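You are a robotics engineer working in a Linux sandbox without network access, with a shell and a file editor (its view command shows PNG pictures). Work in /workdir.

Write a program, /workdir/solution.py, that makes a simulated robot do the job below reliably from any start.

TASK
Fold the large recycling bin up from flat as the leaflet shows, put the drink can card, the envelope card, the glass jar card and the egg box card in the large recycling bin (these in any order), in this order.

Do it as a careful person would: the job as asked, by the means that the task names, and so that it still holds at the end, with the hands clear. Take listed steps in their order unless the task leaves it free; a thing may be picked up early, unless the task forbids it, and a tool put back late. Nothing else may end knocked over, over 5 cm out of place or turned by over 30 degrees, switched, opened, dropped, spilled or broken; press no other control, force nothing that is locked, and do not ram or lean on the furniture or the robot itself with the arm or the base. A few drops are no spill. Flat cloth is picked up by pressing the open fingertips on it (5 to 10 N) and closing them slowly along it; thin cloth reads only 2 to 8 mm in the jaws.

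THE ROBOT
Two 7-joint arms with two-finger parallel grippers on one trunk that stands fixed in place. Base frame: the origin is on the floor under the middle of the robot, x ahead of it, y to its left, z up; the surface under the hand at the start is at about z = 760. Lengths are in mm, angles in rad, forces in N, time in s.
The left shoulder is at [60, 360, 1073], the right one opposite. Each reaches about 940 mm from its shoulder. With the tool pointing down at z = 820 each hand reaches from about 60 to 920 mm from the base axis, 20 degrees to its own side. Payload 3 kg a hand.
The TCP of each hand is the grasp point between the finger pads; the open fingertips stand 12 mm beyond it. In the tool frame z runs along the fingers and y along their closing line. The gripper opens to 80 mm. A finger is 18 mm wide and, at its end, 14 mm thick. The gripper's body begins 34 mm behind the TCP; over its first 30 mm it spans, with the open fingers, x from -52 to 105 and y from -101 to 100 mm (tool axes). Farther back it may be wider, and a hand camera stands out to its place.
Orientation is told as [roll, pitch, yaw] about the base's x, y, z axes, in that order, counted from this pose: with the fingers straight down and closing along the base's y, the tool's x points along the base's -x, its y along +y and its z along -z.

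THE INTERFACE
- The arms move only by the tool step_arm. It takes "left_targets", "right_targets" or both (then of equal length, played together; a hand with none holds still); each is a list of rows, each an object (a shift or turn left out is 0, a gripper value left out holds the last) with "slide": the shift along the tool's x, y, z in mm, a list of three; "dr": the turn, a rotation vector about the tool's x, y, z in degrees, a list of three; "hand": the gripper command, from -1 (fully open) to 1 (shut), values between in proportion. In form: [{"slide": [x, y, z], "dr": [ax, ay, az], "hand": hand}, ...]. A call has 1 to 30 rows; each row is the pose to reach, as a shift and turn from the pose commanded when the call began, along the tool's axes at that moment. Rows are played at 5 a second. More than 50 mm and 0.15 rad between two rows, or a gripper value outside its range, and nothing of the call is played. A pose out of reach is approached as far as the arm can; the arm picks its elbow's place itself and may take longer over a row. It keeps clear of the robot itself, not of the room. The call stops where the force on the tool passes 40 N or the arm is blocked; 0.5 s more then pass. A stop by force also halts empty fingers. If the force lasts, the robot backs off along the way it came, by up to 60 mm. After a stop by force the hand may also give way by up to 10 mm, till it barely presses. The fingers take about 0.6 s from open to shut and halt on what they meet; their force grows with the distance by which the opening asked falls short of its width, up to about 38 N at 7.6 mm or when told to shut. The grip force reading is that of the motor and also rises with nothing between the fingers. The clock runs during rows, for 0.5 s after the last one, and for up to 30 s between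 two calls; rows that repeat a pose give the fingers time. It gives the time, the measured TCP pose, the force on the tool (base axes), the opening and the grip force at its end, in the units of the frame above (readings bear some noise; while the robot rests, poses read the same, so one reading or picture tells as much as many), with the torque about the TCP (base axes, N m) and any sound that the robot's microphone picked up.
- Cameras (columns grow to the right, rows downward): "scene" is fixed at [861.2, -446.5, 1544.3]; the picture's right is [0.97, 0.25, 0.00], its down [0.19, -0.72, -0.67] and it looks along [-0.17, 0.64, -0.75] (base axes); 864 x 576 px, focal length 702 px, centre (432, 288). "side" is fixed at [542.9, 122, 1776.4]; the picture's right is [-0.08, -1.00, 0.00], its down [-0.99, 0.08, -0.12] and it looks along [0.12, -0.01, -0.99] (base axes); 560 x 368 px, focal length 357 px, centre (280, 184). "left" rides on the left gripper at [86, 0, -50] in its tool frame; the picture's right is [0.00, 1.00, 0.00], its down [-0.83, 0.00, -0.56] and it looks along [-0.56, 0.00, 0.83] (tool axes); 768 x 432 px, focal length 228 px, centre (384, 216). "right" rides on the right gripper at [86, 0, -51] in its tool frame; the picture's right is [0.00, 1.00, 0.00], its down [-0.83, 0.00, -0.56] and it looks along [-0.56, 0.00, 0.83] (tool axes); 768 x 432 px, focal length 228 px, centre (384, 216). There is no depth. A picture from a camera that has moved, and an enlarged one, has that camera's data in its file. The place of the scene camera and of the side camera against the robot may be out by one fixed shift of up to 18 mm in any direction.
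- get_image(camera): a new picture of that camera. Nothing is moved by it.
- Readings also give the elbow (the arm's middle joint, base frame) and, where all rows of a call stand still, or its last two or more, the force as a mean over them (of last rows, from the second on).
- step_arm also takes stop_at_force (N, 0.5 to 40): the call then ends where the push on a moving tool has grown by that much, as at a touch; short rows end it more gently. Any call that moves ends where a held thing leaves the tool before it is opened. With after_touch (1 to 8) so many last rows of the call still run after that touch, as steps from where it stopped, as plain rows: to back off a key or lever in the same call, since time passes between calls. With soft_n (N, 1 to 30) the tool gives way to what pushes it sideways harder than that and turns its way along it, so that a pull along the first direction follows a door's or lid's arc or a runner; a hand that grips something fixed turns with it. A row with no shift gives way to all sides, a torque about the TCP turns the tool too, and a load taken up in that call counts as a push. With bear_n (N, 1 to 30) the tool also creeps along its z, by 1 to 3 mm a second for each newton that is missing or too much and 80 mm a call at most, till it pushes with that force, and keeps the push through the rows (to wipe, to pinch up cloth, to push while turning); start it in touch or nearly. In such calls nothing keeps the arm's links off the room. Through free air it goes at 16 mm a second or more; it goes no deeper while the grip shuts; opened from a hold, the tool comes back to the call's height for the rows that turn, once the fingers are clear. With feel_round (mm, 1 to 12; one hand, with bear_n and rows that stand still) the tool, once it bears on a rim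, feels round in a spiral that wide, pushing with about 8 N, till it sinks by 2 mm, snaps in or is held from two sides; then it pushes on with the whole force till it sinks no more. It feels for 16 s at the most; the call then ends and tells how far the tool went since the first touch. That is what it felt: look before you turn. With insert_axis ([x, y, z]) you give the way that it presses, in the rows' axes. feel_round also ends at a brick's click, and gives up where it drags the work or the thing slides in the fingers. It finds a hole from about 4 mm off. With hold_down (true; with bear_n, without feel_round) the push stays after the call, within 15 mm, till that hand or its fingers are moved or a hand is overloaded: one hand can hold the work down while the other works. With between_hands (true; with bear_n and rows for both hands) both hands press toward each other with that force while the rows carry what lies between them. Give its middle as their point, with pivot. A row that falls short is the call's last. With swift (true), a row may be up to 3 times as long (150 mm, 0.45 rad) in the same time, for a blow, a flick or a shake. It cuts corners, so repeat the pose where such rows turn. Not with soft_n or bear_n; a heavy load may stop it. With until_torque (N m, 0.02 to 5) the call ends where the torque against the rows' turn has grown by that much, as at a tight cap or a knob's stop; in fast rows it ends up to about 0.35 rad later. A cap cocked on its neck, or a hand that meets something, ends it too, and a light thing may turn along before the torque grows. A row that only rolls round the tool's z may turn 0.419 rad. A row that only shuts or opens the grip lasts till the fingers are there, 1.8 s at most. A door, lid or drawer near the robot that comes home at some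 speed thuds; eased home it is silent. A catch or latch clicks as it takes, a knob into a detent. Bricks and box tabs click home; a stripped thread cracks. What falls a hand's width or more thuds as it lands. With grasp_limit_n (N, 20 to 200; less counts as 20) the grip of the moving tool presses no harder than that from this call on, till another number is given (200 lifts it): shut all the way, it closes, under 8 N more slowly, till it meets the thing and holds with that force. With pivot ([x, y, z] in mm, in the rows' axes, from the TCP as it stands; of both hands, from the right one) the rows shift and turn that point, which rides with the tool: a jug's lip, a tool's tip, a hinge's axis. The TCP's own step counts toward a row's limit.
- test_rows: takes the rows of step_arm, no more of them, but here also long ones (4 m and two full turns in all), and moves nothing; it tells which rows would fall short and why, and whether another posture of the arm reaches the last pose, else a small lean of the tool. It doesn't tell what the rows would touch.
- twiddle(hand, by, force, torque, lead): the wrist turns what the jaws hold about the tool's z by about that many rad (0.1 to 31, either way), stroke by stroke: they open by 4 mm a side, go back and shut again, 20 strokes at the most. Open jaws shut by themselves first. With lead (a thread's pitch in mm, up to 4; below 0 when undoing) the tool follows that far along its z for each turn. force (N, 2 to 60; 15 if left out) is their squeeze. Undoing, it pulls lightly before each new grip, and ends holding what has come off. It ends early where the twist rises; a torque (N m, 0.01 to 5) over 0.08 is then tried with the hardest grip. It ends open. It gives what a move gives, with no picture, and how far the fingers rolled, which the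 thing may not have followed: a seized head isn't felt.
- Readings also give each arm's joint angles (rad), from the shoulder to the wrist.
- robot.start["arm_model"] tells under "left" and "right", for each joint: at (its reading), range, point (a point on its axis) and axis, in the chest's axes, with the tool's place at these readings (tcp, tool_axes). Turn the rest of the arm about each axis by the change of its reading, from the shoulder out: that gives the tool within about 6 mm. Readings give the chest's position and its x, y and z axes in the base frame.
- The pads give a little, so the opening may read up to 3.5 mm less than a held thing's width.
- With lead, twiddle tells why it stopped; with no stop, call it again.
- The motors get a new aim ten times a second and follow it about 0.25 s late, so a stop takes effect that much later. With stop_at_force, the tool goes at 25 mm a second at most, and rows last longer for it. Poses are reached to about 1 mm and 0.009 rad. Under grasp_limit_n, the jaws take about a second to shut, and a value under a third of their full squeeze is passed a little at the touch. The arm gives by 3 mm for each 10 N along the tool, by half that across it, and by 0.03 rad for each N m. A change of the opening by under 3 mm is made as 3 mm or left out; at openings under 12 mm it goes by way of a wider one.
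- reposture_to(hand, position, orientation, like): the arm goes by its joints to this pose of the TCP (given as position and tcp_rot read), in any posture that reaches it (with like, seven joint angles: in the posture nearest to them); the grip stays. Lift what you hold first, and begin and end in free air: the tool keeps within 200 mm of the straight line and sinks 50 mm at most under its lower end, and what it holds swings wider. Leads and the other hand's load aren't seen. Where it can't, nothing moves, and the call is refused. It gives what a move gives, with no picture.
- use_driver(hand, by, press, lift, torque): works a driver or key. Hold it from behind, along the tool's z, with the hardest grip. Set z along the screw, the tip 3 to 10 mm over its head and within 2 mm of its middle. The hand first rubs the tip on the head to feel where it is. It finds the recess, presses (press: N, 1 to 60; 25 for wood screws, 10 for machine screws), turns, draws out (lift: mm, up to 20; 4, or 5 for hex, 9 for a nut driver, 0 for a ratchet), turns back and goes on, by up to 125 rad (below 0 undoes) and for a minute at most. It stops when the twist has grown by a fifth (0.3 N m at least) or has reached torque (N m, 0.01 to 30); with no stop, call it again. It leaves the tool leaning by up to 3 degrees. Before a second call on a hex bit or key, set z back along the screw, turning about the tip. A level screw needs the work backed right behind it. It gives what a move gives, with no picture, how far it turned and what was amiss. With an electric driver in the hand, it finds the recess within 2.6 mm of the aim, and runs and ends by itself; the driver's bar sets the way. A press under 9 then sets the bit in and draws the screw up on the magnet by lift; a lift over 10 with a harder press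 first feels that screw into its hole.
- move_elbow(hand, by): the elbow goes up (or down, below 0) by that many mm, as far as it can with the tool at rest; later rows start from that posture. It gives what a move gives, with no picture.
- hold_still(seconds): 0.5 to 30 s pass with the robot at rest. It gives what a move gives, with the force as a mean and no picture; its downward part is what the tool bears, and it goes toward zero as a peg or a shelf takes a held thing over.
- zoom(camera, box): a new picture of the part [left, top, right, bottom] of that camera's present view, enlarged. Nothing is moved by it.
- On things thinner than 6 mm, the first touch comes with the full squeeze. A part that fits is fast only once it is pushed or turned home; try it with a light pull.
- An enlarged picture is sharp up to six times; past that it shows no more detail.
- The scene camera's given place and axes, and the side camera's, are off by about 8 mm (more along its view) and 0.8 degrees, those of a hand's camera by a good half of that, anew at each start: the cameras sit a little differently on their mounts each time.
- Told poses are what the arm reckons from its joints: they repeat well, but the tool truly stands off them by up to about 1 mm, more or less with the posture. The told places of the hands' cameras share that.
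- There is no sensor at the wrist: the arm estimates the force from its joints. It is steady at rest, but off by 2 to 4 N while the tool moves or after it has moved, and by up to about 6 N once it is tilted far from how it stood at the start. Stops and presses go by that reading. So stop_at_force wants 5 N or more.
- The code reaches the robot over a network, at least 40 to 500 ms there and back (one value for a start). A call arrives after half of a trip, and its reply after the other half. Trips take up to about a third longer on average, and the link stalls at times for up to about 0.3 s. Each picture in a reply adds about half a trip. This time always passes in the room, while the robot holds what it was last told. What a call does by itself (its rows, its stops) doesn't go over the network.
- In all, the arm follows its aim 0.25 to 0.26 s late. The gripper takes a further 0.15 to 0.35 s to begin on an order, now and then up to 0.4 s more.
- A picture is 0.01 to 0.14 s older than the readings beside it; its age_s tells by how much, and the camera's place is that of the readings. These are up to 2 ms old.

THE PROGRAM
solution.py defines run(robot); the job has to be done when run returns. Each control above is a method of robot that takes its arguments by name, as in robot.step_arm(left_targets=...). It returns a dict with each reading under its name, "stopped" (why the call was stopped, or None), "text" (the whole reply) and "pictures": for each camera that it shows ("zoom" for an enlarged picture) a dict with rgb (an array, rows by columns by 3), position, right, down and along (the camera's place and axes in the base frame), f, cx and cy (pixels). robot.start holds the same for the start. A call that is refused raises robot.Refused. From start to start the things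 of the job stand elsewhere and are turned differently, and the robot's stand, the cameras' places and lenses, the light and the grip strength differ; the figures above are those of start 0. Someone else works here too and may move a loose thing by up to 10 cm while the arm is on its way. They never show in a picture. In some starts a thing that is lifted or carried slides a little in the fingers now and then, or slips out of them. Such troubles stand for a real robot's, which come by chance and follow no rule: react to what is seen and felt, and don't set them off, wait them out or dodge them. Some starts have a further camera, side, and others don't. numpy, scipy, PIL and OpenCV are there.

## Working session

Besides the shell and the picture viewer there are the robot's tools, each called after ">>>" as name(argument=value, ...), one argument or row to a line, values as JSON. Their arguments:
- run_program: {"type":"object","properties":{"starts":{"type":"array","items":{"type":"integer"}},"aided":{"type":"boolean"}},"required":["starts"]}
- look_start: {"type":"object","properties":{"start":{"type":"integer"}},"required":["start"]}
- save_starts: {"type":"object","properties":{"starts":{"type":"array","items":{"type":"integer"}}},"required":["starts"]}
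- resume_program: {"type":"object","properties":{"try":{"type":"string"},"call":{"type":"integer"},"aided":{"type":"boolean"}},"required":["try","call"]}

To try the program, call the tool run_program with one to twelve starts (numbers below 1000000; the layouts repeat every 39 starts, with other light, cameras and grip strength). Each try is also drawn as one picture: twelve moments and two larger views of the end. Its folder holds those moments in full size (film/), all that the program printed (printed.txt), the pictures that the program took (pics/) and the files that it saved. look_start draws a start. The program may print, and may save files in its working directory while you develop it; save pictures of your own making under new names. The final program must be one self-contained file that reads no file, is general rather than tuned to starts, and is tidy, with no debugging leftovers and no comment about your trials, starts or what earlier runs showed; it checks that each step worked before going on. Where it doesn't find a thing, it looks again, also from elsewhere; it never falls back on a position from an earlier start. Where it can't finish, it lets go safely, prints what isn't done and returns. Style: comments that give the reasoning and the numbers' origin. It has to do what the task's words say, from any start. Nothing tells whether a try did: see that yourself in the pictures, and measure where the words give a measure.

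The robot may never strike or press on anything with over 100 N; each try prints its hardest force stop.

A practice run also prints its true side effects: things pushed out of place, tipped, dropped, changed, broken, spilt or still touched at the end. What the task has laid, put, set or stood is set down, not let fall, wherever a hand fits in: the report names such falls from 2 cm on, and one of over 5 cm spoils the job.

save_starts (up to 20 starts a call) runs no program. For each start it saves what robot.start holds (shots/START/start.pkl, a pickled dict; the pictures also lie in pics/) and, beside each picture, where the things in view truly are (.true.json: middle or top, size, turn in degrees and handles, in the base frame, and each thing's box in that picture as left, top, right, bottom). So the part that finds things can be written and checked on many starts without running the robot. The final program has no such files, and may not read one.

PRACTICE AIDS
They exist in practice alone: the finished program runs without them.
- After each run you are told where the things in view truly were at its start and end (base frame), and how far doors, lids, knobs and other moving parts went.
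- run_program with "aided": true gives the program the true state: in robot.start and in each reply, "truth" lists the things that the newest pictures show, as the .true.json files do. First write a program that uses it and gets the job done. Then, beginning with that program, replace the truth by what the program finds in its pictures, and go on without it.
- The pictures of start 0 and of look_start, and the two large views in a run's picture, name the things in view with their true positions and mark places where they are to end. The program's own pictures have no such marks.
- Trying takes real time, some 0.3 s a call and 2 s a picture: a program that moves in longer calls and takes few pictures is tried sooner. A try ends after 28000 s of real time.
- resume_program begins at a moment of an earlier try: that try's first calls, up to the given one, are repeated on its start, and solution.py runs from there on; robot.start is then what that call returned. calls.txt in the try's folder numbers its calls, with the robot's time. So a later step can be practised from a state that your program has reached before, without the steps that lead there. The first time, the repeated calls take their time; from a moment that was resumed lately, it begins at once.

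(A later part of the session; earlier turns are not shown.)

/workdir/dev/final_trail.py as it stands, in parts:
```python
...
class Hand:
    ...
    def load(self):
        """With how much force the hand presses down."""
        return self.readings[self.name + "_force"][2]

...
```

```bash
cd /workdir; cat src/e_fold.py; cat src/z_main.py
```

```text
# ----------------------------------------------------------------------------------- folding
# The creases spring back by some 70 degrees, so every panel is bent well past its place. The right
# hand keeps the bin from sliding, the left one folds and, between its steps, measures the bin.

END_WALL = 73.4     # the middle of a finished end wall, along u
SPLAY = -13.0       # an ear's angle once its wall is up: the table bends it outward on the way


def over_end(frame):
    return frame.at(110, 0, 150), pointing_down(frame.u), OPEN


def stand_back(job):
    """Take the left hand out of the right one's way."""
    job.left.approach((job.bin.frame.at(230, 0, 150), pointing_down(job.bin.frame.u), OPEN))


def measure(job, scans=None):
    """Measure the bin with the left hand's camera, from over the end that is being folded."""
    return locate(job.bin, job.left, over_end, scans)


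@backs_off
def pinch_wall(hand, position, axes, opening, least):
    """Come down astride a wall and pinch it; tell whether the fingers stay `least` apart."""
    if np.linalg.norm(hand.position - position) > 12:
        hand.go(hand.shifted(UP * max(0.0, TABLE + 105 - hand.position[2]), opening),
                (position + UP * (TABLE + 105 - position[2]), axes, opening))
    hand.go((position, axes, opening), mm=15)
    return hand.pinch(position, axes) > least


@backs_off
def slide_bin(hand, box, goal, grip, tipped=None):
    """Slide the bin to a place (x, y, yaw) by a grip, holding it in the pose `tipped` on the way."""
    start, frame = box.place, box.frame

    def at(share, pose):
        now = Frame(*(start + (goal - start) * share))
        return now.at(*frame.local(pose[0])), now.axes @ frame.axes.T @ pose[1], 0

    rows = max(1, np.linalg.norm((goal - start)[:2]) / 20, abs(goal[2] - start[2]) / 7.5)
    way = [at(share, tipped or grip) for share in (0, 0, *steps(0, 1, 1 / rows))]
    try:
        hand.play(way + [at(1, grip)] * 2, holding=True)
    finally:        # the bin has come as far as the hand has
        turn = hand.turn_from(grip[1])
        x, y, _ = hand.position + turned(UP, turn) @ (frame.origin - grip[0])
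        box.state.update(x=x, y=y, yaw=start[2] + turn)


@backs_off
def hold_flap_down(hand, frame):
    """Press the idle end flap on the table with two wide-set fingertips, so it can't turn."""
    for lean in range(3, 16):       # as upright as the reach allows, for the camera to clear the cards
        axes = pointing_down(-frame.u, -frame.u, lean)
        position = frame.at(-152, 0, SHEET) - TIP * axes[:, 2]
        if hand.excess(position, axes) < -2:
            break
    hand.go((position + UP * 110, axes, 76), (position + UP * 7, axes, 76))
    hand.touch_down(12)
    hand.play([(hand.position, axes, 76)] * 6,      # 25 N leaves a margin to the arm's stop at 40
              bear_n=25, hold_down=True, insert_axis=(-UP @ axes).tolist())


@backs_off
def raise_wall(hand, frame, side):
    """Push on a long wall's edge, carry it up by friction, and hold it bent over till it sets."""
    outward, hinge = frame.v * side, frame.at(-5, WALL_HINGE * side, SHEET / 2)
    axes = pointing_down(frame.u, -outward, 2)

    def finger(out, up):
        return by_edge(hinge + outward * out + UP * up, axes, -outward)

    def at(angle):      # the wall is 56 long: 53 presses on its edge, 44 to 48 lie on its face
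        if angle <= 90:
            return finger((53 - ramp(angle, 0, 45)) * cos(angle),
                          low + 52 * sin(angle) - 8 * ramp(angle, 50, 80))
        radius = 44 + 4 * ramp(angle, 90, 140)
        return finger(radius * cos(angle) + sin(angle), radius * sin(angle) - cos(angle))

    hand.go(finger(64, 90), finger(64, 3))
    hand.touch_down(9)      # beyond the table's edge it touches nothing and ends below the wall
    low = hand.position[2] - finger(64, 0)[0][2] + 0.2
    angles = (0, 2, 4, 7, 10, 14, 18, *steps(18, 160, 8))       # slowly at first, so the edge doesn't slip
    hand.play(hand.line([at(0)], mm=3) + [at(angle) for angle in angles])
    hand.wait(8)
    hand.play([at(angle) for angle in steps(160, 80, 15)] + [finger(25, 45), finger(25, 90)])


@backs_off
def crease_ear(hand, frame, side):
    """Bend an ear to and fro between nearly shut fingers, which puts no load on its wall."""
    outward, hinge = frame.v * side, frame.at(EAR_HINGE, 53 * side, 22 + TIP)

    def at(angle, opening, shift=0):
        return (hinge + 35 * (frame.u * cos(angle) - outward * sin(angle)) + shift,
                turned(UP, -side * angle) @ pointing_down(-side * frame.u), opening)

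    hand.go(at(0, 40, UP * 60 + outward * 5), at(0, 40, outward * 5))
    hand.play([at(0, 5)] * 3)
    hand.approach(*[at(angle, 5) for angle in steps(0, 135, 8.4)])
    # Even if it was halted the hand goes back on its arc: opened there, it would push the wall out.
    back = steps(abs(hand.turn_from(at(0, 5)[1])), 80, 8.4)
    hand.play([at(angle, 5) for angle in back] + [at(80, 25, UP * up) for up in (0, 0, 30, 60)])


def wall_grip(box):
    """A grip on the near wall that leans away from the working end and clears the other."""
    frame = box.frame
    u = -50 if box.state["outer-"] > 45 else -60
    return frame.at(u, WALL_HINGE + SHEET / 2, 45), pointing_down(-frame.u, -frame.u, 25)


def grip_near_wall(job):
    """Take the measured bin by its near wall, bring it to the work place and measure it there."""
    hand = job.right
    for _ in attempts(3, "I can't get hold of the bin's wall"):
        position, axes = wall_grip(job.bin)
        if pinch_wall(hand, position, axes, 40, 0.7):       # one layer reads 1.5
            goal, near = work_place(job)
            if not near:
                slide_bin(hand, job.bin, goal, (position, axes))
            measure(job)
            if np.linalg.norm(hand.position - wall_grip(job.bin)[0]) < 8:
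                return
        hand.let_go()
        measure(job)


@backs_off
def fold_ear(hand, frame, side):
    """Sweep an ear inward with one finger and pinch it flat on its wall; tell whether it was there."""
    axes, opening = pointing_down(frame.u), 32

    def at(angle, up=0):    # the inner finger's corner runs along the ear's outer face, 15 over the floor
        radius = 38 if angle <= 90 else 24 + 8 * ramp(angle, 90, 140)
        u = EAR_HINGE + radius * cos(angle) + sin(angle) + 9
        v = WALL_HINGE - radius * sin(angle) + cos(angle) + FINGER * (angle <= 90) + opening / 2
        return frame.at(u, side * v, 15 + TIP + up), axes, opening

    hand.go(at(-30, 55), at(-30))       # 6 clear of the splayed ear
    hand.play([at(angle) for angle in (*steps(-30, 40, 8), *steps(40, 150, 10))])
    pinch = frame.at(EAR_HINGE - 24, side * 50, 15 + TIP)
    doubled = hand.pinch(pinch, axes) > 3       # ear and wall read 4 to 6, the wall alone 1.5
    hand.play([(pinch, axes, opening)] * 3 + [at(angle) for angle in (140, 120, 100, 85, 75)]
              + [at(75, 30), at(75, 60)])
    return doubled


@backs_off
def tip_up(hand, box):
    """Tip the bin 45 degrees over the end flap's crease, so that the flap then stands off the table.

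    The bin is drawn back meanwhile: the flap trails, and the arm stays within its reach.
    """
    frame, grip, axes = box.frame, hand.position, hand.axes
    crease = frame.at(END_HINGE, 0, SHEET / 2)

    def at(angle):
        turn = turned(frame.v, angle)
        shift = UP * 2 * ramp(angle, 0, 10) - frame.u * draw * max(0, angle - 5)
        return crease + turn @ (grip - crease) + shift, turn @ axes, 0

    for draw in np.arange(4.0, 6.1, 0.5):       # mm for each degree
        if hand.excess(*at(45)) < 0:
            break
    hand.play([at(angle) for angle in (*steps(0, 45, 5), *steps(45, 0, 5), 0)], holding=True)
    hand.play([hand.shifted(0, 30)] * 4)        # let it settle, in case it slid in the fingers


def astride(frame, inner, outer, up):
    """The fingers on either side of the end wall: their inner faces along u, and their tips' height."""
    return frame.at((inner + outer) / 2, 0, up + TIP), pointing_down(frame.v), outer - inner


def roll_flap(hand, frame):
    """Raise the straight end flap with the inner finger, and roll it over the ears."""
    length = END_EDGE - END_HINGE

    def finger(out, up, v=0.0):
        point = frame.at(END_HINGE + out, v, SHEET / 2 + up)
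        return by_edge(point, pointing_down(frame.v), -frame.u, OPEN)

    def raising(angle):     # 16 to 30 under the flap's tip, beside its tab at first
        return finger(length * cos(angle) + sin(angle),
                      max(5, length * sin(angle) - 30 + 14 * ramp(angle, 15, 75)),
                      25 - 25 * ramp(angle, 45, 90))

    def rolling(angle):     # 45 out along the inner wall, round the top crease, 58 over the floor
        return finger(45 * cos(angle) + sin(angle) - 2.4 * ramp(angle, 90, 135),
                      58 + 45 * sin(angle) - cos(angle))

    hand.go(finger(length + 9, 90, 25), finger(length + 9, 5, 25))
    hand.play([raising(angle) for angle in steps(5, 50, 5)])
    hand.play([raising(angle) for angle in steps(50, 90, 6)]
              + [rolling(angle) for angle in steps(90, 180, 8)])
    # The inner finger keeps the flap level while the outer one closes in behind the outer wall.
    hand.play([astride(frame, 42, 122, 54)]
              + [astride(frame, 42, outer, 49) for outer in (122, 108, 94, 84, 79)])


def gather_flap(hand, frame):
    """Push a flap that has sprung open, still curled, up again; leaning, the inner finger clears it."""
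    def finger(u, up, opening):
        return by_edge(frame.at(u, 0, up), pointing_down(frame.v, frame.u, 30), frame.u, opening)

    hand.go(finger(138, 90, OPEN), finger(138, 25, OPEN))
    hand.go(finger(91, 38, OPEN), mm=8)
    hand.play([finger(91, 40, opening) for opening in (70, 60, 50, 42)])
    hand.go(astride(frame, 42, 79, 49), mm=8)


def press_tab(hand, frame):
    """Bring the tab over its slot with the fingers, then bear on the wall's top with the palm.

    In this order, since a loaded tab sticks on the floor. The wall is 6.8 thick; squeezed, its
    layers can't slide, so the fingers stop just short of that. The palm, 46 above the fingertips,
    meets the wall when they are 13 over the table. Opening and shutting shake a stuck tab loose.
    """
    def closing(opening, up):
        return astride(frame, END_WALL - opening / 2, END_WALL + opening / 2, up)

    for gap in (7.2, 6.6, 7.8):
        hand.play([closing(12, 17)] * 2 + [closing(gap, 17)] * 6)
        hand.play([closing(gap, up) for up in (15, 14, 13)])
        for opening in (gap, 14, 0, 14):
            hand.play([hand.shifted(0, opening)] * 7, bear_n=18); say("press", opening, frame.local(hand.position), hand.width)
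            if hand.clicked:
                return


@backs_off
def fold_end(hand, box):
    """Fold the end flap in, from whatever shape it is in, and press it home."""
    frame = box.frame
    if box.state["outer+"] > 80:        # in place, but not locked
        hand.go(astride(frame, 58, 88, 80))
        hand.go(astride(frame, 58, 88, 20), mm=5, stop_at_force=8)
    else:
        curled = box.state["top+"] + box.state["inner+"] > 65
        (gather_flap if curled else roll_flap)(hand, frame)
        # The inner finger pushes the inner wall down, then back against the ears.
        way_down = (43, 44), (43, 39), (43, 34), (46, 28), (50, 22)
        hand.play([astride(frame, inner, 79, up) for inner, up in way_down])
        hand.play([astride(frame, inner, 78, 20) for inner in (54, 58, 62, 66)])
    press_tab(hand, frame)


def end_is_shut(job):
    """Look down on the end at +u. Unlocked, its flap has sprung out over the table and is measured."""
    hand, box = job.left, job.bin
    hand.approach((box.frame.at(END_WALL, 0, 120), pointing_down(box.frame.v), OPEN))
    view = hand.view()
    beyond = view.colours(box.frame.grid(np.arange(92, 108), np.arange(-30, 31), 0))
    shut = is_green(beyond).mean() < 0.3; say("beyond %.2f" % is_green(beyond).mean())
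    hinges = ("outer+", "top+", "inner+")       # their angles when locked, and when sprung back
    box.state.update(zip(hinges, (90.0, 94.0, 85.0) if shut else (48.0, 35.0, 55.0)))
    if not shut:
        measure(job, {hinge: range(0, 61, 10) for hinge in hinges})
    return shut


def move_by_end(job, end, goal):
    """Pinch a finished end wall and slide the bin to a place, its other end tipped off the table."""
    hand, box = job.left, job.bin
    for _ in attempts(4, "I can't move the bin by its end wall"):
        frame = box.frame
        position, axes = frame.at(END_WALL * end, 0, 30), pointing_down(frame.v * end)
        if pinch_wall(hand, position, axes, 30, 3):     # three layers read 6
            heel, tip = frame.at(77 * end, 0), turned(frame.v, 3 * end)
            slide_bin(hand, box, goal, (position, axes), (heel + tip @ (position - heel) + UP, tip @ axes))
        hand.let_go()
        measure(job)
        if np.linalg.norm(box.place - goal) < 12:
            return


def hold_blank(job):
    """Have the right hand hold the blank down, unless it still does; tell whether it is in place."""
    if job.right.load < 12:
        stand_back(job)
        hold_flap_down(job.right, job.bin.frame)
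        measure(job); job.log("held")
    return np.linalg.norm(job.bin.frame.local(job.right.position)[:2] - (-153, 0)) < 10


def raise_walls(job):
    """Stand both long walls up, and loosen the far ear while its wall still has no other support."""
    left, right, box = job.left, job.right, job.bin
    for _ in attempts(3, "I can't hold the blank down"):
        lay_out(job)
        calibrate(box, left)
        if hold_blank(job):
            break
        right.let_go()       # the blank was moved while the hand was on its way
        park(right)
    for side in (1, -1):
        wall = "wall" + sign_name(side)
        box.state.update({"ear" + sign_name(end, side): SPLAY for end in (1, -1)})
        for _ in attempts(4, "a long wall won't stay up"):
            raise_wall(left, box.frame, side)
            measure(job, {wall: range(0, 131, 10)}); job.log(wall)
            hold_blank(job)
            if box.state[wall] > 80:
                break
    crease_ear(left, box.frame, -1)
    box.state["ear+-"] = 65.0       # where it springs back to
    right.let_go()
    measure(job); job.log("fork")


def fold_ears(job):
    """Turn in both ears of the end at +u."""
    for side in (-1, 1):
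        ear = "ear+" + sign_name(side)
        for _ in attempts(3, "an ear won't fold in"):
            doubled = fold_ear(job.left, job.bin.frame, side)
            if doubled:
                job.bin.state[ear] = 90.0
            measure(job); job.log("ear %s" % doubled)
            if doubled:
                break


def close_end(job):
    """Fold the ears and the flap of the end at +u, and see that it stays shut."""
    left, right, box = job.left, job.right, job.bin
    grip_near_wall(job); job.log("gripped")
    if box.state["outer+"] < 11:
        fold_ears(job)
    for _ in attempts(7, "an end of the bin won't lock"):
        if box.state["outer+"] < 11:        # the finger needs 20 mm under the flap's tip
            stand_back(job)
            tip_up(right, box)
            box.state["outer+"] = 16.0      # where it springs back to
            measure(job, {"outer+": range(0, 41, 5)}); job.log("tipped")
            grip_near_wall(job); job.log("gripped")
            continue
        left.clicked = False
        fold_end(left, box); job.log("end %s" % left.clicked)
        left.let_go()
        if not left.clicked:
            left.wait(8)        # friction may hold an unlocked flap for some seconds
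        if not end_is_shut(job):
            grip_near_wall(job); job.log("sprung")
        elif left.clicked:
            right.let_go()
            right.approach(right.shifted(-150 * box.frame.u))
            return


def start_afresh(job):
    """Let the bin settle free of both hands, and see which of its ears still stand out."""
    for hand in (job.left, job.right):
        hand.let_go()
    measure(job, {"ear++": (90, SPLAY), "ear+-": (90, SPLAY)}); job.log("afresh")


def fold_bin(job):
    """The walls, one end, a half turn of the bin, and the other end."""
    raise_walls(job)
    for second in (False, True):
        if second:
            job.bin.swap_ends()
            move_by_end(job, -1, work_place(job)[0]); job.log("turned")
        try:
            close_end(job)
        except Trouble:
            start_afresh(job)
            close_end(job)
    job.bin.state.update({"wall+": 92.0, "wall-": 92.0})    # as they look: their cut edges aren't green


# -------------------------------------------------------------------------------- the whole job

class Job:
    """The hands, the things and what is known of the table."""

    def __init__(self, robot):
        readings = dict(robot.start)
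        self.left, self.right = Hand(robot, "left", readings), Hand(robot, "right", readings)
        self.bin, self.holder = Bin(), Holder()
        self.edge = self.board = None       # the x of the table's and of the game board's near edge
        self.covered = 0                    # how much of the bin's floor the cards hide
        self.folded, self.cards_left = False, len(SPOTS)


def survey(job):
    """Find the holder, the blank, and the strip of bare table on which it can be folded."""
    find(job.holder, job.right)
    find(job.bin, job.left)
    views = calibrate(job.bin, job.left)
    job.edge, job.board = bare_strip(views[1:], job.bin.state["y"]); job.log("survey %.0f %.0f" % (job.edge, job.board))


def run(robot):
    job = Job(robot)
    try:
        survey(job)
        fold_bin(job)
        job.folded = True
        fill_bin(job)
    except (Trouble, robot.Refused) as trouble:
        print(f"I had to stop: {trouble}.")
        if job.folded and job.right.holds:
            job.right.touch_down(job.right.position[2] - TABLE - TIP)
        for hand in (job.left, job.right):
            hand.let_go()
    for hand in (job.right, job.left):
        park(hand)
    if not job.folded:
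        print("Not done: the bin isn't folded up, and no card is in it.")
    elif job.cards_left:
        print(f"Not done: {job.cards_left} of the four cards didn't get into the bin.")
```

```bash
cd /workdir; cat src/f_cards.py; cat dev/spy2.py dev/odd.py; ls runs | tail -30
```

```text
# ------------------------------------------------------------------------------------- cards
# The cards are 30 x 30 x 3 and stand 11 to 41 over the table in the holder's slots. A card's border
# tells its kind of waste: the four that are named are the recyclable ones, bordered lime green.

SLOTS = [(u, 28.0) for u in (69.0, 23.0, -23.0, -69.0)] + [(u, -28.0) for u in (46.0, 0.0, -46.0)]
SPOTS = [(10.0, -18.0), (-10.0, -18.0), (10.0, 18.0), (-10.0, 18.0)]    # where the fingers fit in the bin
CARRY = 102.0       # the TCP's height at which a card's lower edge clears the bin's rim by 12


def facing_cards(frame):
    """The camera 130 in front of the holder, turned toward it as far as the wrist allows."""
    yaw = np.clip(77 + wrap(math.degrees(math.atan2(-frame.v[1], -frame.v[0])) - 77), -60, 215)
    side = turned(UP, yaw) @ -AHEAD
    return frame.at(0, 130, 130) - 86 * side, pointing_down(side), OPEN


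def redness(job):
    """For each slot, how little red there is in its card's border, against the wood of the holder.

    Lime reads 0.6 to 0.75, yellow 0.9, and the other borders and the cards' backs read 1 or more.
    """
    view = locate(job.holder, job.right, facing_cards)
    frame = job.holder.frame
    view = job.right.close_up(view, frame.grid((-95, 95), (-40, 40), (15, 45)).reshape(-1, 3))
    wood = np.median(view.colours(frame.grid(np.arange(-80, 80), np.arange(38, 45), 18)), (0, 1))
    readings = {}
    for u, v in SLOTS:
        face = frame.grid(u + np.arange(-19, 19, 0.5), v + 1.5, np.arange(18, 44, 0.5))
        red, green, blue = np.moveaxis((view.colours(face) + 1) / wood, -1, 0)
        readings[u, v] = np.percentile(np.where(blue < green, red / green, 2), 7)   # a border fills 20 %
    return readings


def wanted_slots(job):
    """Look at the holder from either side in turn till just four lime borders show."""
    for attempt in attempts(6, "I can't make out the four cards"):
        if attempt % 2 == 0:
            calibrate(job.holder, job.right)
        readings = redness(job); say("redness", np.array(list(readings.values())) * 100)
        fourth, fifth = sorted(readings.values())[3:5]
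        if fourth < min(0.85, fifth - 0.06):
            return [slot for slot in SLOTS if readings[slot] <= fourth]
        job.holder.state["yaw"] += 180


def across(frame):
    """Tool axes for closing along a frame's v, with the camera on the side that the wrist likes."""
    return pointing_down(frame.u if frame.u @ LEFT < 0 else -frame.u)


def over_holder(frame):
    return frame.at(0, 0, 130) + 10 * across(frame)[:, 0], across(frame), OPEN


def lift_card(hand):
    """Lift to the carrying height, slowly while in the slot; tell whether a card has come along."""
    hand.approach(hand.shifted(UP * 12), mm=6)
    hand.approach(hand.shifted(UP * (TABLE + CARRY - hand.position[2])))
    return hand.holds


def take_from_slot(job, slot):
    """Pinch a standing card's upper 12 mm by its faces and lift it out; tell whether it came."""
    hand, holder = job.right, job.holder
    locate(holder, hand, over_holder)
    position, axes = holder.frame.at(*slot, 29 + TIP), across(holder.frame)
    if (hand.approach((position + UP * 40, axes, 26), (position + UP * 20, axes, 26))
            and hand.approach((position, axes, 26), mm=4, stop_at_force=8)):
        hand.approach(*[(position, axes, 0)] * 4, grasp_limit_n=200)
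        if not hand.holds:
            hand.approach(*[(position, axes, 26)] * 3)
    return lift_card(hand)


def dropped_card(job):
    """Look along the way from the holder to the bin for a card that has fallen on the table."""
    hand, box, holder = job.right, job.bin, job.holder
    for share in (0.5, 0.2, 0.8):
        x, y, _ = holder.place + share * (box.place - holder.place)
        hand.approach((np.array([x, y, TABLE + 170]), pointing_down(-AHEAD), OPEN))
        view = hand.view()
        xs, ys = np.arange(job.edge + 4, job.board - 55), y + np.arange(-150, 150)
        for card in loose_cards(view, xs, ys, 250):
            # What is in the holder or the bin shows as well; the line of sight tells it apart.
            sight = card.origin + np.linspace(0, 0.35, 8)[:, None] * (view.position - card.origin)
            if min(holder.distance(sight), box.distance(sight)) > 8 and card.origin[1] < box.state["y"]:
                return card
    return None


def take_dropped(job):
    """Pick a card that has slipped out of the fingers up again; tell whether it came."""
    hand, box, card = job.right, job.bin, dropped_card(job)
    if card is None:
        return False
    if box.state["y"] < card.origin[1] + 195:       # the gripper's body comes lower than the bin's rim
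        park(hand)
        move_by_end(job, 1, np.array([box.state["x"], card.origin[1] + 205, 90]))
        park(job.left)

    def room(axes):
        return job.holder.distance(card.origin + np.outer((-36, 36), axes[:, 1]))

    sides = [side if side @ LEFT < 0 else -side for side in (card.u, card.v)]; say("dropped", card.origin, card.u)
    take_by_edges(hand, card, max(map(pointing_down, sides), key=room))
    return lift_card(hand)


def shortfall(hand, place):
    """By how much a hand fails to reach the farthest spot in a bin at this place."""
    frame = Frame(*place)
    return max(hand.excess(frame.at(u, v, 32), pointing_down(-frame.v)) for u, v in CORNERS * (26, 18))


def bring_bin(job):
    """Slide the bin toward the holder with the left hand, till the right one reaches into it."""
    box = job.bin
    goal = np.array([job.edge + 64, box.place[1], 90])      # the near wall 12 inside the table's edge
    while (shortfall(job.right, goal) > -8
           and clearance(box, job.holder, Frame(*goal).origin - box.frame.origin) > 22):
        goal[1] -= 4
    park(job.right)
    move_by_end(job, 1, goal); job.log("brought")
    park(job.left)


def look_into_bin(job):
    """Measure the bin with the right hand's camera inside its walls; fetch it if it is too far."""
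    def over_bin(frame):
        return frame.at(0, 46, 155), pointing_down(-frame.v), None

    for _ in range(2):
        if shortfall(job.right, job.bin.place) > 8:
            bring_bin(job)
        view = locate(job.bin, job.right, over_bin)
        if shortfall(job.right, job.bin.place) <= 8:
            break
    return view


def lay_in_bin(job, spot):
    """Stand the held card on the bin's floor and tip it over outward."""
    hand = job.right
    look_into_bin(job)
    frame, (u, v), opening = job.bin.frame, spot, max(26, hand.width + 7)
    if opening > 26:        # held flat, the card needs no tipping, but the fingers need more room
        u, v = 2.5 * u, 0.6 * v
    axes, outward = pointing_down(-frame.v), frame.u * np.sign(u) * (opening == 26)
    hand.approach((frame.at(u, v, CARRY), axes, None))
    if hand.holds and hand.approach((frame.at(u, v, 36 + TIP), axes, None)):
        hand.touch_down(19)     # deeper, the gripper's body would meet the rim
        hand.approach(*[hand.shifted(UP + outward * way, opening) for way in (0, 0, 0, 8, 12, 16, 16)])
    hand.approach(hand.shifted(UP * 70))


def floor_covered(job):
    """The area that cards hide of the bin's dark floor: 900 for each, or 180 if it stands on edge."""
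    view = look_into_bin(job)
    floor = view.colours(job.bin.frame.grid(np.arange(-66, 67), np.arange(-46, 47), 4))
    return np.sum(floor[..., 0] > np.median(floor[..., 1]))


def put_card(job, slot, spot):
    """Move a card from its slot to the bin; tell whether the bin's floor then shows one more."""
    hand, before = job.right, job.covered
    for _ in range(4):
        if hand.holds or take_from_slot(job, slot) or take_dropped(job):
            lay_in_bin(job, spot)
        if not hand.holds:
            job.covered = floor_covered(job); job.log("laid %d" % job.covered, 2)
            if job.covered > before + 120:
                return True
    if hand.holds:
        raise Trouble("I can't reach down into the bin")
    return False


def fill_bin(job):
    """Put the four cards in the bin, with the right hand alone."""
    if shortfall(job.right, job.bin.place) > -8:
        bring_bin(job)
    else:
        park(job.right)
        park(job.left)
    for slot, spot in zip(wanted_slots(job), SPOTS):
        job.cards_left -= put_card(job, slot, spot)



# ---- dev only
import json as _json, sys as _sys
class _Spy:
    def __init__(s, r): s.r = r; s.start = r.start; s.Refused = r.Refused; s.n = 0; s.f = open('joints.txt', 'w')
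    def __getattr__(s, name):
        fn = getattr(s.r, name)
        def call(**k):
            s.n += 1
            out = fn(**k)
            if 'left_elbow' in out:
                fr = _sys._getframe(1); names = []
                while fr:
                    names.append(fr.f_code.co_name); fr = fr.f_back
                names = [n for n in names if n not in ('note','play','go','approach','guarded','wait','pinch','call')][:2]
                odd = [l for l in out['text'].splitlines() if 'leant' in l or 'blocked' in l or 'its limit' in l]
                s.f.write(_json.dumps(dict(n=s.n, who=names, odd=odd, stop=out['stopped'], **{q: list(map(float, out[q])) for q in ('left_joint angles','right_joint angles','left_elbow','right_elbow','left_position','right_position','left_force','right_force')})) + '\n'); s.f.flush()
            return out
        return call
_run = run
def run(robot): _run(_Spy(robot))
import sys, glob, json
for d in sorted(glob.glob('runs/%s_*'%sys.argv[1])):
    L=[json.loads(l) for l in open(d+'/joints.txt')]
    w=[r for r in L if r['who'][0]=='raise_wall']
    far=max(w,key=lambda r:r['left_position'][0]) if w else None
    print(d[-6:], 'far wall: L', far and [round(x) for x in far['left_position']], 'elb', far and [round(x) for x in far['left_elbow']], far and [round(x,2) for x in far['left_joint angles']], 'R', far and [round(x) for x in far['right_position'][:2]])
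    for r in L:
        if r['odd']: print('    ',r['n'],r['who'],[o[:75] for o in r['odd']],[round(x) for x in r['left_position']],[round(x) for x in r['right_position']])
084_start500045
084_start500046
084_start500047
084_start500048
084_start500049
084_start500050
084_start500051
084_start500052
084_start500053
084_start500054
085_start500055
085_start500056
085_start500057
086_start500056
087_start500088
087_start500095
088_start500056
089_start500056
090_start500056
090_start500095
091_start500095
092_start500110
092_start500111
092_start500114
092_start500115
092_start500121
092_start500124
092_start500126
092_start500131
093_start500110
```

```bash
cd /workdir; python3 dev/odd.py 092; python3 dev/odd.py 090; python3 - <<'E'
import json
for d in ('092_start500131','090_start500095','092_start500124'):
    print(d)
    L=[json.loads(l) for l in open('runs/'+d+'/joints.txt')]
    for r in L:
        if r['n']<110 :
            print(r['n'],r['who'],[round(x) for x in r['left_position']],[round(x) for x in r['left_elbow']],[round(x,2) for x in r['left_joint angles']], '|R', [round(x) for x in r['right_position']],[round(x) for x in r['right_elbow']], (r['stop'] or '')[:30], 'ODD' if r['odd'] else '')
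    break
E
```

```text
500110 far wall: L [643, 246, 778] elb [314, 369, 1279] [-0.13, 0.64, 0.3, 2.04, -0.41, 0.47, -1.04] R [523, 93]
     13 ['slide_fingertip', 'drag'] ['stopped in row 8 (left hand): the force on the tool passed its limit at 40 '] [582, 174, 778] [480, -300, 1040]
500111 far wall: L [744, 208, 777] elb [349, 314, 1217] [0.13, 0.86, 0.1, 1.58, -0.13, 0.68, -1.27] R [614, 62]
500114 far wall: L [702, 196, 778] elb [322, 267, 1245] [0.38, 0.76, -0.14, 1.76, 0.16, 0.59, -1.46] R [565, 55]
500115 far wall: L [796, 237, 778] elb [368, 325, 1175] [0.08, 1.0, 0.12, 1.31, -0.15, 0.81, -1.3] R [672, 88]
500121 far wall: L [657, 231, 777] elb [309, 300, 1275] [0.25, 0.65, -0.03, 1.99, 0.02, 0.47, -1.41] R [521, 89]
500124 far wall: L [648, 171, 776] elb [322, 333, 1266] [0.01, 0.69, 0.29, 1.94, -0.39, 0.53, -1.03] R [515, 30]
500126 far wall: L [715, 163, 777] elb [353, 353, 1216] [-0.09, 0.88, 0.44, 1.64, -0.53, 0.7, -1.04] R [574, 26]
500131 far wall: L [552, 238, 801] elb [253, 311, 1332] [0.25, 0.4, -0.01, 2.33, 0.04, 0.44, -1.34] R [582, 90]
     51 ['raise_wall', 'raise_walls'] ['the left forearm leant on something, up to 26 N', 'stopped in row 29 (right hand): the force on the tool passed its limit at 4'] [552, 238, 801] [582, 90, 774]
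     64 ['raise_wall', 'raise_walls'] ['stopped in row 8 (left hand): the force on the tool passed its limit at 40 '] [502, 259, 783] [596, 89, 774]
     75 ['raise_wall', 'raise_walls'] ['stopped in row 8 (left hand): the force on the tool passed its limit at 40 '] [502, 262, 784] [597, 90, 774]
     86 ['raise_wall', 'raise_walls'] ['stopped in row 8 (left hand): the force on the tool passed its limit at 40 '] [502, 261, 784] [598, 91, 774]
092_start500131
1 ['find', 'survey'] [625, 311, 1050] [166, 351, 1382] [0.09, 0.08, -0.01, 2.03, 0.0, 1.04, 0.08] |R [480, -300, 1040] [37, -383, 1398]  
3 ['find', 'survey'] [480, 301, 1040] [34, 361, 1399] [0.12, -0.34, 0.02, 2.51, 0.01, 0.97, 0.13] |R [480, -300, 1040] [37, -383, 1398]  
5 ['calibrate', 'survey'] [572, 318, 971] [153, 352, 1386] [0.09, 0.04, -0.0, 2.31, -0.0, 0.81, 0.09] |R [480, -300, 1041] [37, -383, 1398]  
7 ['calibrate', 'survey'] [597, 446, 970] [177, 376, 1377] [-0.09, 0.12, -0.07, 2.2, 0.01, 0.82, -1.57] |R [480, -300, 1040] [37, -383, 1398]  
9 ['calibrate', 'survey'] [630, 327, 969] [200, 358, 1368] [-0.06, 0.19, 0.12, 2.11, -0.04, 0.84, -2.71] |R [480, -299, 1040] [37, -383, 1398]  
11 ['slide_fingertip', 'drag'] [658, 365, 785] [304, 357, 1290] [0.02, 0.59, -0.02, 2.18, 0.09, 0.11, -1.65] |R [480, -299, 1040] [37, -383, 1398]  
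12 ['touch_down', 'slide_fingertip'] [658, 365, 776] [309, 357, 1285] [0.02, 0.61, -0.01, 2.17, 0.09, 0.09, -1.65] |R [480, -299, 1040] [37, -383, 1398] stopped in row 10 (left hand): 
13 ['slide_fingertip', 'drag'] [561, 364, 776] [277, 360, 1317] [-0.0, 0.47, 0.01, 2.5, 0.07, -0.1, -1.64] |R [480, -299, 1040] [37, -383, 1398]  
14 ['slide_fingertip', 'drag'] [561, 365, 834] [228, 358, 1353] [0.03, 0.29, -0.02, 2.55, 0.06, 0.05, -1.62] |R [480, -299, 1040] [37, -383, 1398]  
15 ['track_blank', 'drag'] [576, 366, 961] [159, 360, 1384] [0.04, 0.05, -0.05, 2.31, 0.01, 0.77, -1.59] |R [480, -299, 1040] [37, -383, 1398]  
17 ['put_strays_back', 'lay_out'] [712, 364, 910] [283, 334, 1310] [0.2, 0.51, -0.23, 1.8, 0.14, 0.85, -0.09] |R [480, -300, 1040] [37, -383, 1398]  
19 ['slide_fingertip', 'drag'] [555, 387, 784] [268, 381, 1324] [-0.11, 0.44, 0.04, 2.53, -0.08, -0.09, -1.58] |R [480, -300, 1040] [37, -383, 1398]  
20 ['touch_down', 'slide_fingertip'] [556, 387, 777] [274, 381, 1319] [-0.11, 0.46, 0.03, 2.52, -0.08, -0.11, -1.58] |R [480, -299, 1040] [37, -383, 1398] stopped in row 8 (left hand):  
21 ['slide_fingertip', 'drag'] [596, 254, 776] [281, 292, 1303] [0.34, 0.53, -0.13, 2.35, 0.01, 0.01, -1.34] |R [480, -299, 1041] [37, -383, 1398]  
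22 ['slide_fingertip', 'drag'] [597, 254, 835] [242, 303, 1338] [0.37, 0.37, -0.16, 2.4, -0.02, 0.12, -1.33] |R [480, -299, 1040] [37, -383, 1398]  
23 ['track_blank', 'drag'] [556, 309, 960] [145, 351, 1388] [0.26, 0.01, -0.15, 2.37, 0.0, 0.76, -1.47] |R [480, -299, 1040] [37, -383, 1398]  
25 ['slide_fingertip', 'swing'] [710, 162, 785] [315, 258, 1249] [0.41, 0.75, -0.12, 1.85, -0.01, 0.3, -1.22] |R [480, -299, 1040] [37, -383, 1398]  
26 ['touch_down', 'slide_fingertip'] [709, 162, 774] [319, 257, 1243] [0.41, 0.77, -0.11, 1.85, -0.01, 0.29, -1.22] |R [480, -299, 1040] [37, -383, 1398] stopped in row 9 (left hand):  
27 ['slide_fingertip', 'swing'] [620, 121, 774] [277, 227, 1277] [0.61, 0.64, -0.19, 2.13, -0.05, 0.14, -1.06] |R [480, -299, 1040] [37, -383, 1398]  
28 ['slide_fingertip', 'swing'] [618, 121, 832] [250, 244, 1312] [0.63, 0.5, -0.21, 2.17, -0.07, 0.24, -1.05] |R [480, -299, 1040] [37, -383, 1398]  
29 ['track_blank', 'swing'] [584, 199, 960] [179, 317, 1374] [0.44, 0.14, -0.14, 2.2, 0.04, 0.8, -1.3] |R [480, -299, 1040] [37, -383, 1398]  
31 ['slide_fingertip', 'drag'] [561, 289, 785] [266, 314, 1322] [0.26, 0.45, -0.1, 2.5, 0.02, -0.06, -1.42] |R [480, -299, 1040] [37, -383, 1398]  
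32 ['touch_down', 'slide_fingertip'] [561, 289, 776] [273, 313, 1316] [0.25, 0.47, -0.09, 2.48, 0.02, -0.08, -1.42] |R [480, -299, 1040] [37, -383, 1398] stopped in row 9 (left hand):  
33 ['slide_fingertip', 'drag'] [584, 229, 776] [274, 276, 1305] [0.43, 0.53, -0.15, 2.37, 0.05, 0.0, -1.31] |R [480, -299, 1040] [37, -383, 1398]  
34 ['slide_fingertip', 'drag'] [584, 229, 835] [234, 289, 1340] [0.48, 0.36, -0.21, 2.42, 0.01, 0.12, -1.29] |R [480, -299, 1040] [37, -383, 1398]  
35 ['track_blank', 'drag'] [549, 253, 961] [145, 340, 1388] [0.44, 0.01, -0.23, 2.37, -0.0, 0.76, -1.35] |R [480, -299, 1040] [37, -383, 1398]  
37 ['calibrate', 'raise_walls'] [515, 192, 969] [125, 338, 1392] [0.47, -0.04, -0.12, 2.41, -0.01, 0.78, 0.37] |R [480, -299, 1040] [37, -383, 1398]  
39 ['calibrate', 'raise_walls'] [539, 322, 970] [126, 360, 1393] [0.37, -0.06, -0.29, 2.42, -0.02, 0.79, -1.31] |R [480, -300, 1040] [37, -383, 1398]  
41 ['calibrate', 'raise_walls'] [572, 202, 970] [165, 323, 1380] [0.45, 0.09, -0.15, 2.23, 0.02, 0.82, -2.51] |R [480, -299, 1040] [37, -383, 1398]  
43 ['stand_back', 'hold_blank'] [570, 471, 911] [196, 361, 1370] [0.29, 0.19, -0.5, 2.32, 0.15, 0.66, -1.86] |R [480, -299, 1040] [37, -383, 1398]  
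44 ['hold_flap_down', 'hold_blank'] [570, 471, 911] [196, 360, 1370] [0.29, 0.19, -0.5, 2.32, 0.14, 0.66, -1.86] |R [578, 89, 781] [289, -188, 1231]  
45 ['touch_down', 'hold_flap_down'] [570, 471, 911] [196, 360, 1370] [0.29, 0.19, -0.5, 2.32, 0.14, 0.66, -1.86] |R [579, 90, 774] [291, -187, 1227] stopped in row 8 (right hand): 
46 ['hold_flap_down', 'hold_blank'] [569, 471, 911] [196, 360, 1370] [0.29, 0.19, -0.5, 2.32, 0.14, 0.66, -1.86] |R [579, 90, 774] [291, -186, 1225]  
47 ['locate', 'measure'] [573, 351, 909] [188, 338, 1373] [0.42, 0.16, -0.4, 2.35, 0.11, 0.65, -1.61] |R [579, 90, 774] [291, -187, 1225]  
49 ['raise_wall', 'raise_walls'] [447, 236, 777] [218, 281, 1348] [0.54, 0.32, -0.18, 2.64, 0.28, 0.23, -1.45] |R [579, 90, 774] [291, -187, 1225]  
50 ['touch_down', 'raise_wall'] [448, 235, 772] [223, 280, 1345] [0.53, 0.34, -0.16, 2.63, 0.29, 0.22, -1.46] |R [579, 90, 774] [291, -187, 1225] stopped in row 5 (left hand):  
51 ['raise_wall', 'raise_walls'] [552, 238, 801] [253, 311, 1332] [0.25, 0.4, -0.01, 2.33, 0.04, 0.44, -1.34] |R [582, 90, 774] [291, -187, 1225] stopped in row 29 (right hand) ODD
52 ['let_go', 'raise_walls'] [552, 237, 801] [253, 311, 1332] [0.25, 0.4, -0.01, 2.34, 0.04, 0.43, -1.34] |R [582, 90, 774] [292, -187, 1225]  
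53 ['let_go', 'raise_walls'] [555, 238, 890] [197, 326, 1367] [0.24, 0.19, -0.01, 2.34, 0.03, 0.64, -1.33] |R [582, 90, 774] [291, -186, 1225]  
54 ['locate', 'measure'] [573, 353, 910] [188, 354, 1373] [0.1, 0.15, -0.09, 2.35, 0.03, 0.65, -1.56] |R [582, 90, 774] [291, -186, 1225]  
56 ['locate', 'measure'] [650, 345, 910] [242, 350, 1344] [0.08, 0.34, -0.05, 2.06, 0.02, 0.75, -1.75] |R [582, 90, 774] [291, -186, 1225]  
58 ['stand_back', 'hold_blank'] [673, 462, 910] [262, 385, 1329] [-0.09, 0.42, -0.08, 1.94, 0.05, 0.79, -1.98] |R [582, 90, 774] [291, -186, 1224]  
59 ['hold_flap_down', 'hold_blank'] [673, 462, 910] [261, 384, 1329] [-0.09, 0.41, -0.09, 1.94, 0.05, 0.79, -1.98] |R [594, 88, 780] [292, -185, 1223]  
60 ['touch_down', 'hold_flap_down'] [673, 462, 910] [261, 384, 1329] [-0.09, 0.41, -0.09, 1.94, 0.05, 0.79, -1.98] |R [594, 88, 774] [293, -184, 1219] stopped in row 7 (right hand): 
61 ['hold_flap_down', 'hold_blank'] [672, 462, 910] [261, 384, 1329] [-0.09, 0.41, -0.09, 1.94, 0.05, 0.79, -1.98] |R [595, 88, 774] [294, -184, 1218]  
62 ['locate', 'measure'] [648, 346, 909] [242, 353, 1344] [0.05, 0.34, -0.03, 2.07, 0.01, 0.74, -1.77] |R [595, 89, 774] [294, -184, 1217]  
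64 ['raise_wall', 'raise_walls'] [502, 259, 783] [245, 324, 1340] [0.17, 0.36, 0.04, 2.51, -0.04, 0.29, -1.52] |R [596, 89, 774] [294, -184, 1218] stopped in row 8 (left hand):  ODD
65 ['let_go', 'raise_walls'] [502, 258, 784] [245, 325, 1340] [0.17, 0.36, 0.05, 2.51, -0.04, 0.3, -1.52] |R [596, 89, 774] [294, -184, 1218]  
66 ['let_go', 'raise_walls'] [504, 258, 874] [173, 337, 1379] [0.14, 0.1, 0.08, 2.53, -0.01, 0.54, -1.54] |R [596, 89, 774] [294, -184, 1218]  
67 ['locate', 'measure'] [651, 346, 911] [242, 356, 1344] [0.02, 0.34, 0.01, 2.06, -0.02, 0.74, -1.74] |R [596, 89, 774] [294, -184, 1218]  
69 ['stand_back', 'hold_blank'] [676, 464, 909] [262, 391, 1327] [-0.14, 0.42, -0.03, 1.93, 0.02, 0.79, -1.96] |R [596, 89, 774] [294, -184, 1218]  
70 ['hold_flap_down', 'hold_blank'] [676, 464, 909] [262, 391, 1327] [-0.14, 0.42, -0.03, 1.93, 0.02, 0.79, -1.96] |R [596, 90, 780] [294, -187, 1221]  
71 ['touch_down', 'hold_flap_down'] [676, 464, 909] [262, 391, 1327] [-0.14, 0.42, -0.03, 1.93, 0.02, 0.79, -1.96] |R [596, 90, 774] [295, -185, 1217] stopped in row 8 (right hand): 
72 ['hold_flap_down', 'hold_blank'] [675, 464, 910] [262, 391, 1327] [-0.14, 0.42, -0.03, 1.93, 0.02, 0.79, -1.96] |R [597, 90, 774] [296, -184, 1215]  
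73 ['locate', 'measure'] [651, 347, 909] [244, 359, 1343] [-0.01, 0.34, 0.03, 2.06, -0.01, 0.74, -1.75] |R [597, 90, 774] [296, -184, 1215]  
75 ['raise_wall', 'raise_walls'] [502, 262, 784] [245, 330, 1340] [0.13, 0.36, 0.07, 2.5, -0.11, 0.32, -1.48] |R [597, 90, 774] [295, -184, 1216] stopped in row 8 (left hand):  ODD
76 ['let_go', 'raise_walls'] [502, 262, 784] [245, 330, 1340] [0.13, 0.36, 0.07, 2.51, -0.11, 0.31, -1.48] |R [597, 90, 774] [296, -185, 1216]  
77 ['let_go', 'raise_walls'] [506, 259, 874] [174, 339, 1378] [0.09, 0.11, 0.13, 2.52, -0.04, 0.55, -1.52] |R [597, 91, 774] [296, -184, 1216]  
78 ['locate', 'measure'] [652, 346, 909] [244, 361, 1343] [-0.03, 0.34, 0.06, 2.05, -0.03, 0.75, -1.74] |R [597, 91, 774] [296, -184, 1216]  
80 ['stand_back', 'hold_blank'] [675, 464, 910] [262, 396, 1327] [-0.18, 0.42, 0.02, 1.93, 0.0, 0.79, -1.95] |R [597, 91, 774] [296, -185, 1216]  
81 ['hold_flap_down', 'hold_blank'] [675, 465, 909] [262, 396, 1327] [-0.18, 0.42, 0.01, 1.93, -0.0, 0.79, -1.94] |R [598, 90, 781] [296, -188, 1220]  
82 ['touch_down', 'hold_flap_down'] [675, 465, 909] [262, 396, 1327] [-0.18, 0.42, 0.01, 1.93, -0.0, 0.79, -1.94] |R [598, 90, 774] [297, -187, 1216] stopped in row 7 (right hand): 
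83 ['hold_flap_down', 'hold_blank'] [674, 465, 910] [262, 396, 1327] [-0.18, 0.42, 0.01, 1.93, -0.0, 0.79, -1.94] |R [598, 90, 774] [298, -187, 1214]  
84 ['locate', 'measure'] [651, 348, 910] [243, 363, 1343] [-0.05, 0.34, 0.07, 2.06, -0.03, 0.74, -1.73] |R [598, 90, 774] [298, -187, 1214]  
86 ['raise_wall', 'raise_walls'] [502, 261, 784] [246, 335, 1340] [0.09, 0.36, 0.11, 2.51, -0.13, 0.3, -1.47] |R [598, 91, 774] [298, -187, 1215] stopped in row 8 (left hand):  ODD
87 ['let_go', 'raise_walls'] [502, 261, 784] [246, 334, 1340] [0.09, 0.36, 0.11, 2.5, -0.12, 0.32, -1.47] |R [599, 91, 774] [298, -187, 1214]  
88 ['let_go', 'raise_walls'] [505, 260, 873] [175, 341, 1378] [0.05, 0.11, 0.17, 2.52, -0.04, 0.55, -1.53] |R [599, 91, 774] [298, -187, 1214]  
89 ['locate', 'measure'] [653, 348, 910] [244, 365, 1343] [-0.07, 0.35, 0.1, 2.05, -0.04, 0.76, -1.73] |R [599, 91, 774] [298, -187, 1214]  
91 ['stand_back', 'hold_blank'] [675, 466, 911] [260, 400, 1328] [-0.22, 0.42, 0.05, 1.93, -0.02, 0.79, -1.93] |R [599, 91, 774] [298, -187, 1214]  
92 ['hold_flap_down', 'hold_blank'] [675, 466, 910] [260, 400, 1328] [-0.21, 0.42, 0.05, 1.93, -0.03, 0.79, -1.93] |R [599, 92, 780] [298, -189, 1218]  
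93 ['touch_down', 'hold_flap_down'] [675, 466, 910] [260, 400, 1328] [-0.21, 0.42, 0.05, 1.93, -0.03, 0.79, -1.93] |R [599, 91, 774] [299, -188, 1214] stopped in row 7 (right hand): 
94 ['hold_flap_down', 'hold_blank'] [674, 466, 911] [260, 400, 1328] [-0.21, 0.42, 0.05, 1.93, -0.03, 0.79, -1.93] |R [600, 92, 774] [300, -188, 1212]  
95 ['locate', 'measure'] [651, 349, 910] [244, 366, 1343] [-0.08, 0.34, 0.1, 2.06, -0.05, 0.74, -1.71] |R [600, 92, 774] [300, -188, 1212]  
97 ['let_go', 'run'] [651, 349, 910] [243, 367, 1343] [-0.08, 0.34, 0.1, 2.06, -0.05, 0.74, -1.72] |R [600, 92, 774] [300, -188, 1212]  
98 ['let_go', 'run'] [651, 349, 999] [205, 364, 1366] [-0.09, 0.2, 0.12, 2.0, -0.03, 0.94, -1.73] |R [600, 92, 774] [300, -188, 1212]  
99 ['let_go', 'run'] [651, 349, 1000] [205, 364, 1366] [-0.09, 0.21, 0.12, 2.0, -0.03, 0.94, -1.73] |R [600, 92, 774] [301, -188, 1212]  
100 ['let_go', 'run'] [652, 349, 999] [205, 364, 1366] [-0.09, 0.21, 0.12, 2.0, -0.03, 0.94, -1.73] |R [598, 87, 850] [281, -206, 1258]  
101 ['park', 'run'] [652, 349, 999] [205, 364, 1366] [-0.09, 0.21, 0.12, 2.0, -0.03, 0.94, -1.73] |R [367, -520, 1039] [-66, -366, 1374]  
102 ['park', 'run'] [370, 520, 1040] [-40, 316, 1381] [-0.44, -0.59, -0.04, 2.72, -0.02, 1.01, -0.46] |R [367, -520, 1039] [-66, -366, 1374]  Traceback (most recent call last):
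  File "/workdir/dev/odd.py", line 3, in <module>
    L=[json.loads(l) for l in open(d+'/joints.txt')]
                              ~~~~^^^^^^^^^^^^^^^^^
FileNotFoundError: [Errno 2] No such file or directory: 'runs/090_start500056/joints.txt'
```

```bash
cd /workdir; python3 - <<'E'
import pickle,glob
f=sorted(glob.glob('shots/*/start.pkl'))[0]
s=pickle.load(open(f,'rb'))
import pprint
pprint.pprint(s['arm_model'])
print([k for k in s])
E
ls dev/geom.py; sed -n 1,80p dev/geom.py; ls runs/092_start500131 runs/092_start500131/film
```

```text
{'left': {'at': [0.08639, -0.04032, 0.04241, 2.33228, 0.00262, 0.8505, 0.12793],
          'axis': [[0.0, 0.0, -1.0],
                   [0.0863, 0.9963, 0.0],
                   [0.0402, -0.0035, -0.9992],
                   [0.1284, 0.9917, 0.0017],
                   [-0.745, 0.0953, 0.6603],
                   [0.1267, 0.9919, -0.0002],
                   [0.0009, 0.0001, 1.0]],
          'point': [[60.0, 360.0, 0.0],
                    [60.0, 360.0, 0.0],
                    [47.3, 361.1, 315.7],
                    [129.1, 350.5, 319.1],
                    [469.1, 306.8, 127.5],
                    [469.1, 306.8, 127.5],
                    [556.3, 295.7, 20.4]],
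          'range': [[-2.86234, 2.86234],
                    [-1.72788, 1.72788],
                    [-2.86234, 2.86234],
                    [0.10472, 3.03687],
                    [-2.86234, 2.86234],
                    [-0.57596, 3.12414],
                    [-3.64774, 2.07694]],
          'slides': [False, False, False, False, False, False, False],
          'tcp': [556.2, 295.6, -79.6],
          'tool_axes': [[-1.0, -0.0009, 0.0009],
                        [-0.0009, 1.0, -0.0001],
                        [-0.0009, -0.0001, -1.0]]},
 'right': {'at': [0.19286,
                  0.00855,
                  0.0754,
                  2.04169,
                  -0.00035,
                  1.09031,
                  0.27018],
           'axis': [[0.0, 0.0, 1.0],
                    [-0.1916, 0.9815, 0.0],
                    [0.0084, 0.0016, 1.0],
                    [-0.265, 0.9642, 0.0006],
                    [0.8554, 0.2354, -0.4613],
                    [-0.2652, 0.9642, 0.0003],
                    [0.0009, 0.0005, -1.0]],
           'point': [[60.0, -360.0, 0.0],
                     [60.0, -360.0, 0.0],
                     [62.7, -359.5, 316.0],
                     [142.2, -337.6, 315.3],
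                     [507.4, -237.2, 211.3],
                     [507.4, -237.2, 211.3],
                     [592.3, -213.8, 104.4]],
           'range': [[-2.86234, 2.86234],
                     [-1.72788, 1.72788],
                     [-2.86234, 2.86234],
                     [0.10472, 3.03687],
                     [-2.86234, 2.86234],
                     [-0.57596, 3.12414],
                     [-3.64774, 2.07694]],
           'slides': [False, False, False, False, False, False, False],
           'tcp': [592.4, -213.7, 4.4],
           'tool_axes': [[-1.0, 0.0017, -0.0009],
                         [0.0017, 1.0, 0.0005],
                         [0.0009, 0.0005, -1.0]]}}
['stopped', 'text', 'clock', 'left_position', 'left_tcp_rot', 'left_force', 'left_torque', 'left_width', 'left_gripper_force', 'left_joint angles', 'left_elbow', 'right_position', 'right_tcp_rot', 'right_force', 'right_torque', 'right_width', 'right_gripper_force', 'right_joint angles', 'right_elbow', 'chest position', 'chest axes', 'pictures', 'arm_model']
dev/geom.py
import json,glob,numpy as np,collections
D=collections.defaultdict(list)
C=collections.defaultdict(list)
for i in range(39):
    th={}
    for f in glob.glob(f'shots/{i}/pics/*.true.json'):
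        for t in json.load(open(f))['things']:
            th[t['name']+('_goal' if 'top' in t else '')]=t
    b=th['large recycling bin']; a=np.radians(b['yaw'])
    R=np.array([[np.cos(a),np.sin(a),0],[-np.sin(a),np.cos(a),0],[0,0,1]])
    for k,t in th.items():
        if 'pivot' in t:
            D[k].append(np.r_[R@(np.array(t['pivot'])-b['centre']),R@(np.array(t['centre'])-b['centre']),R@(np.array(t.get('handles',[t['centre']])[0])-b['centre']),t['now']])
        if 'top' in t: D[k].append(np.r_[R@(np.array(t['top'])-b['centre']),t['size']])
    c=th['drink can card']; a=np.radians(c['yaw'])
    R=np.array([[np.cos(a),np.sin(a),0],[-np.sin(a),np.cos(a),0],[0,0,1]])
    for k,t in th.items():
        if k.endswith('card'): C[k].append(R@(np.array(t['centre'])-c['centre']))
    print(i,b['tilt'],b['foot_top_z'],[(k[20:],t['now']) for k,t in th.items() if abs(t.get('now',0))>0.5])
np.set_printoptions(precision=1,suppress=True,linewidth=200)
for k,v in sorted(D.items()): print(k[20:].ljust(20),len(v),np.mean(v,0))
for k,v in sorted(C.items()): print(k.ljust(20),len(v),np.mean(v,0),np.std(v,0))
runs/092_start500131:
calls.txt
film
film.png
joints.txt
pics
printed.txt
solution.py

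runs/092_start500131/film:
00_0s.png
01_13s.png
02_33s.png
03_45s.png
04_64s.png
05_77s.png
06_98s.png
07_109s.png
08_129s.png
09_144s.png
10_169s.png
11_179s.png
```

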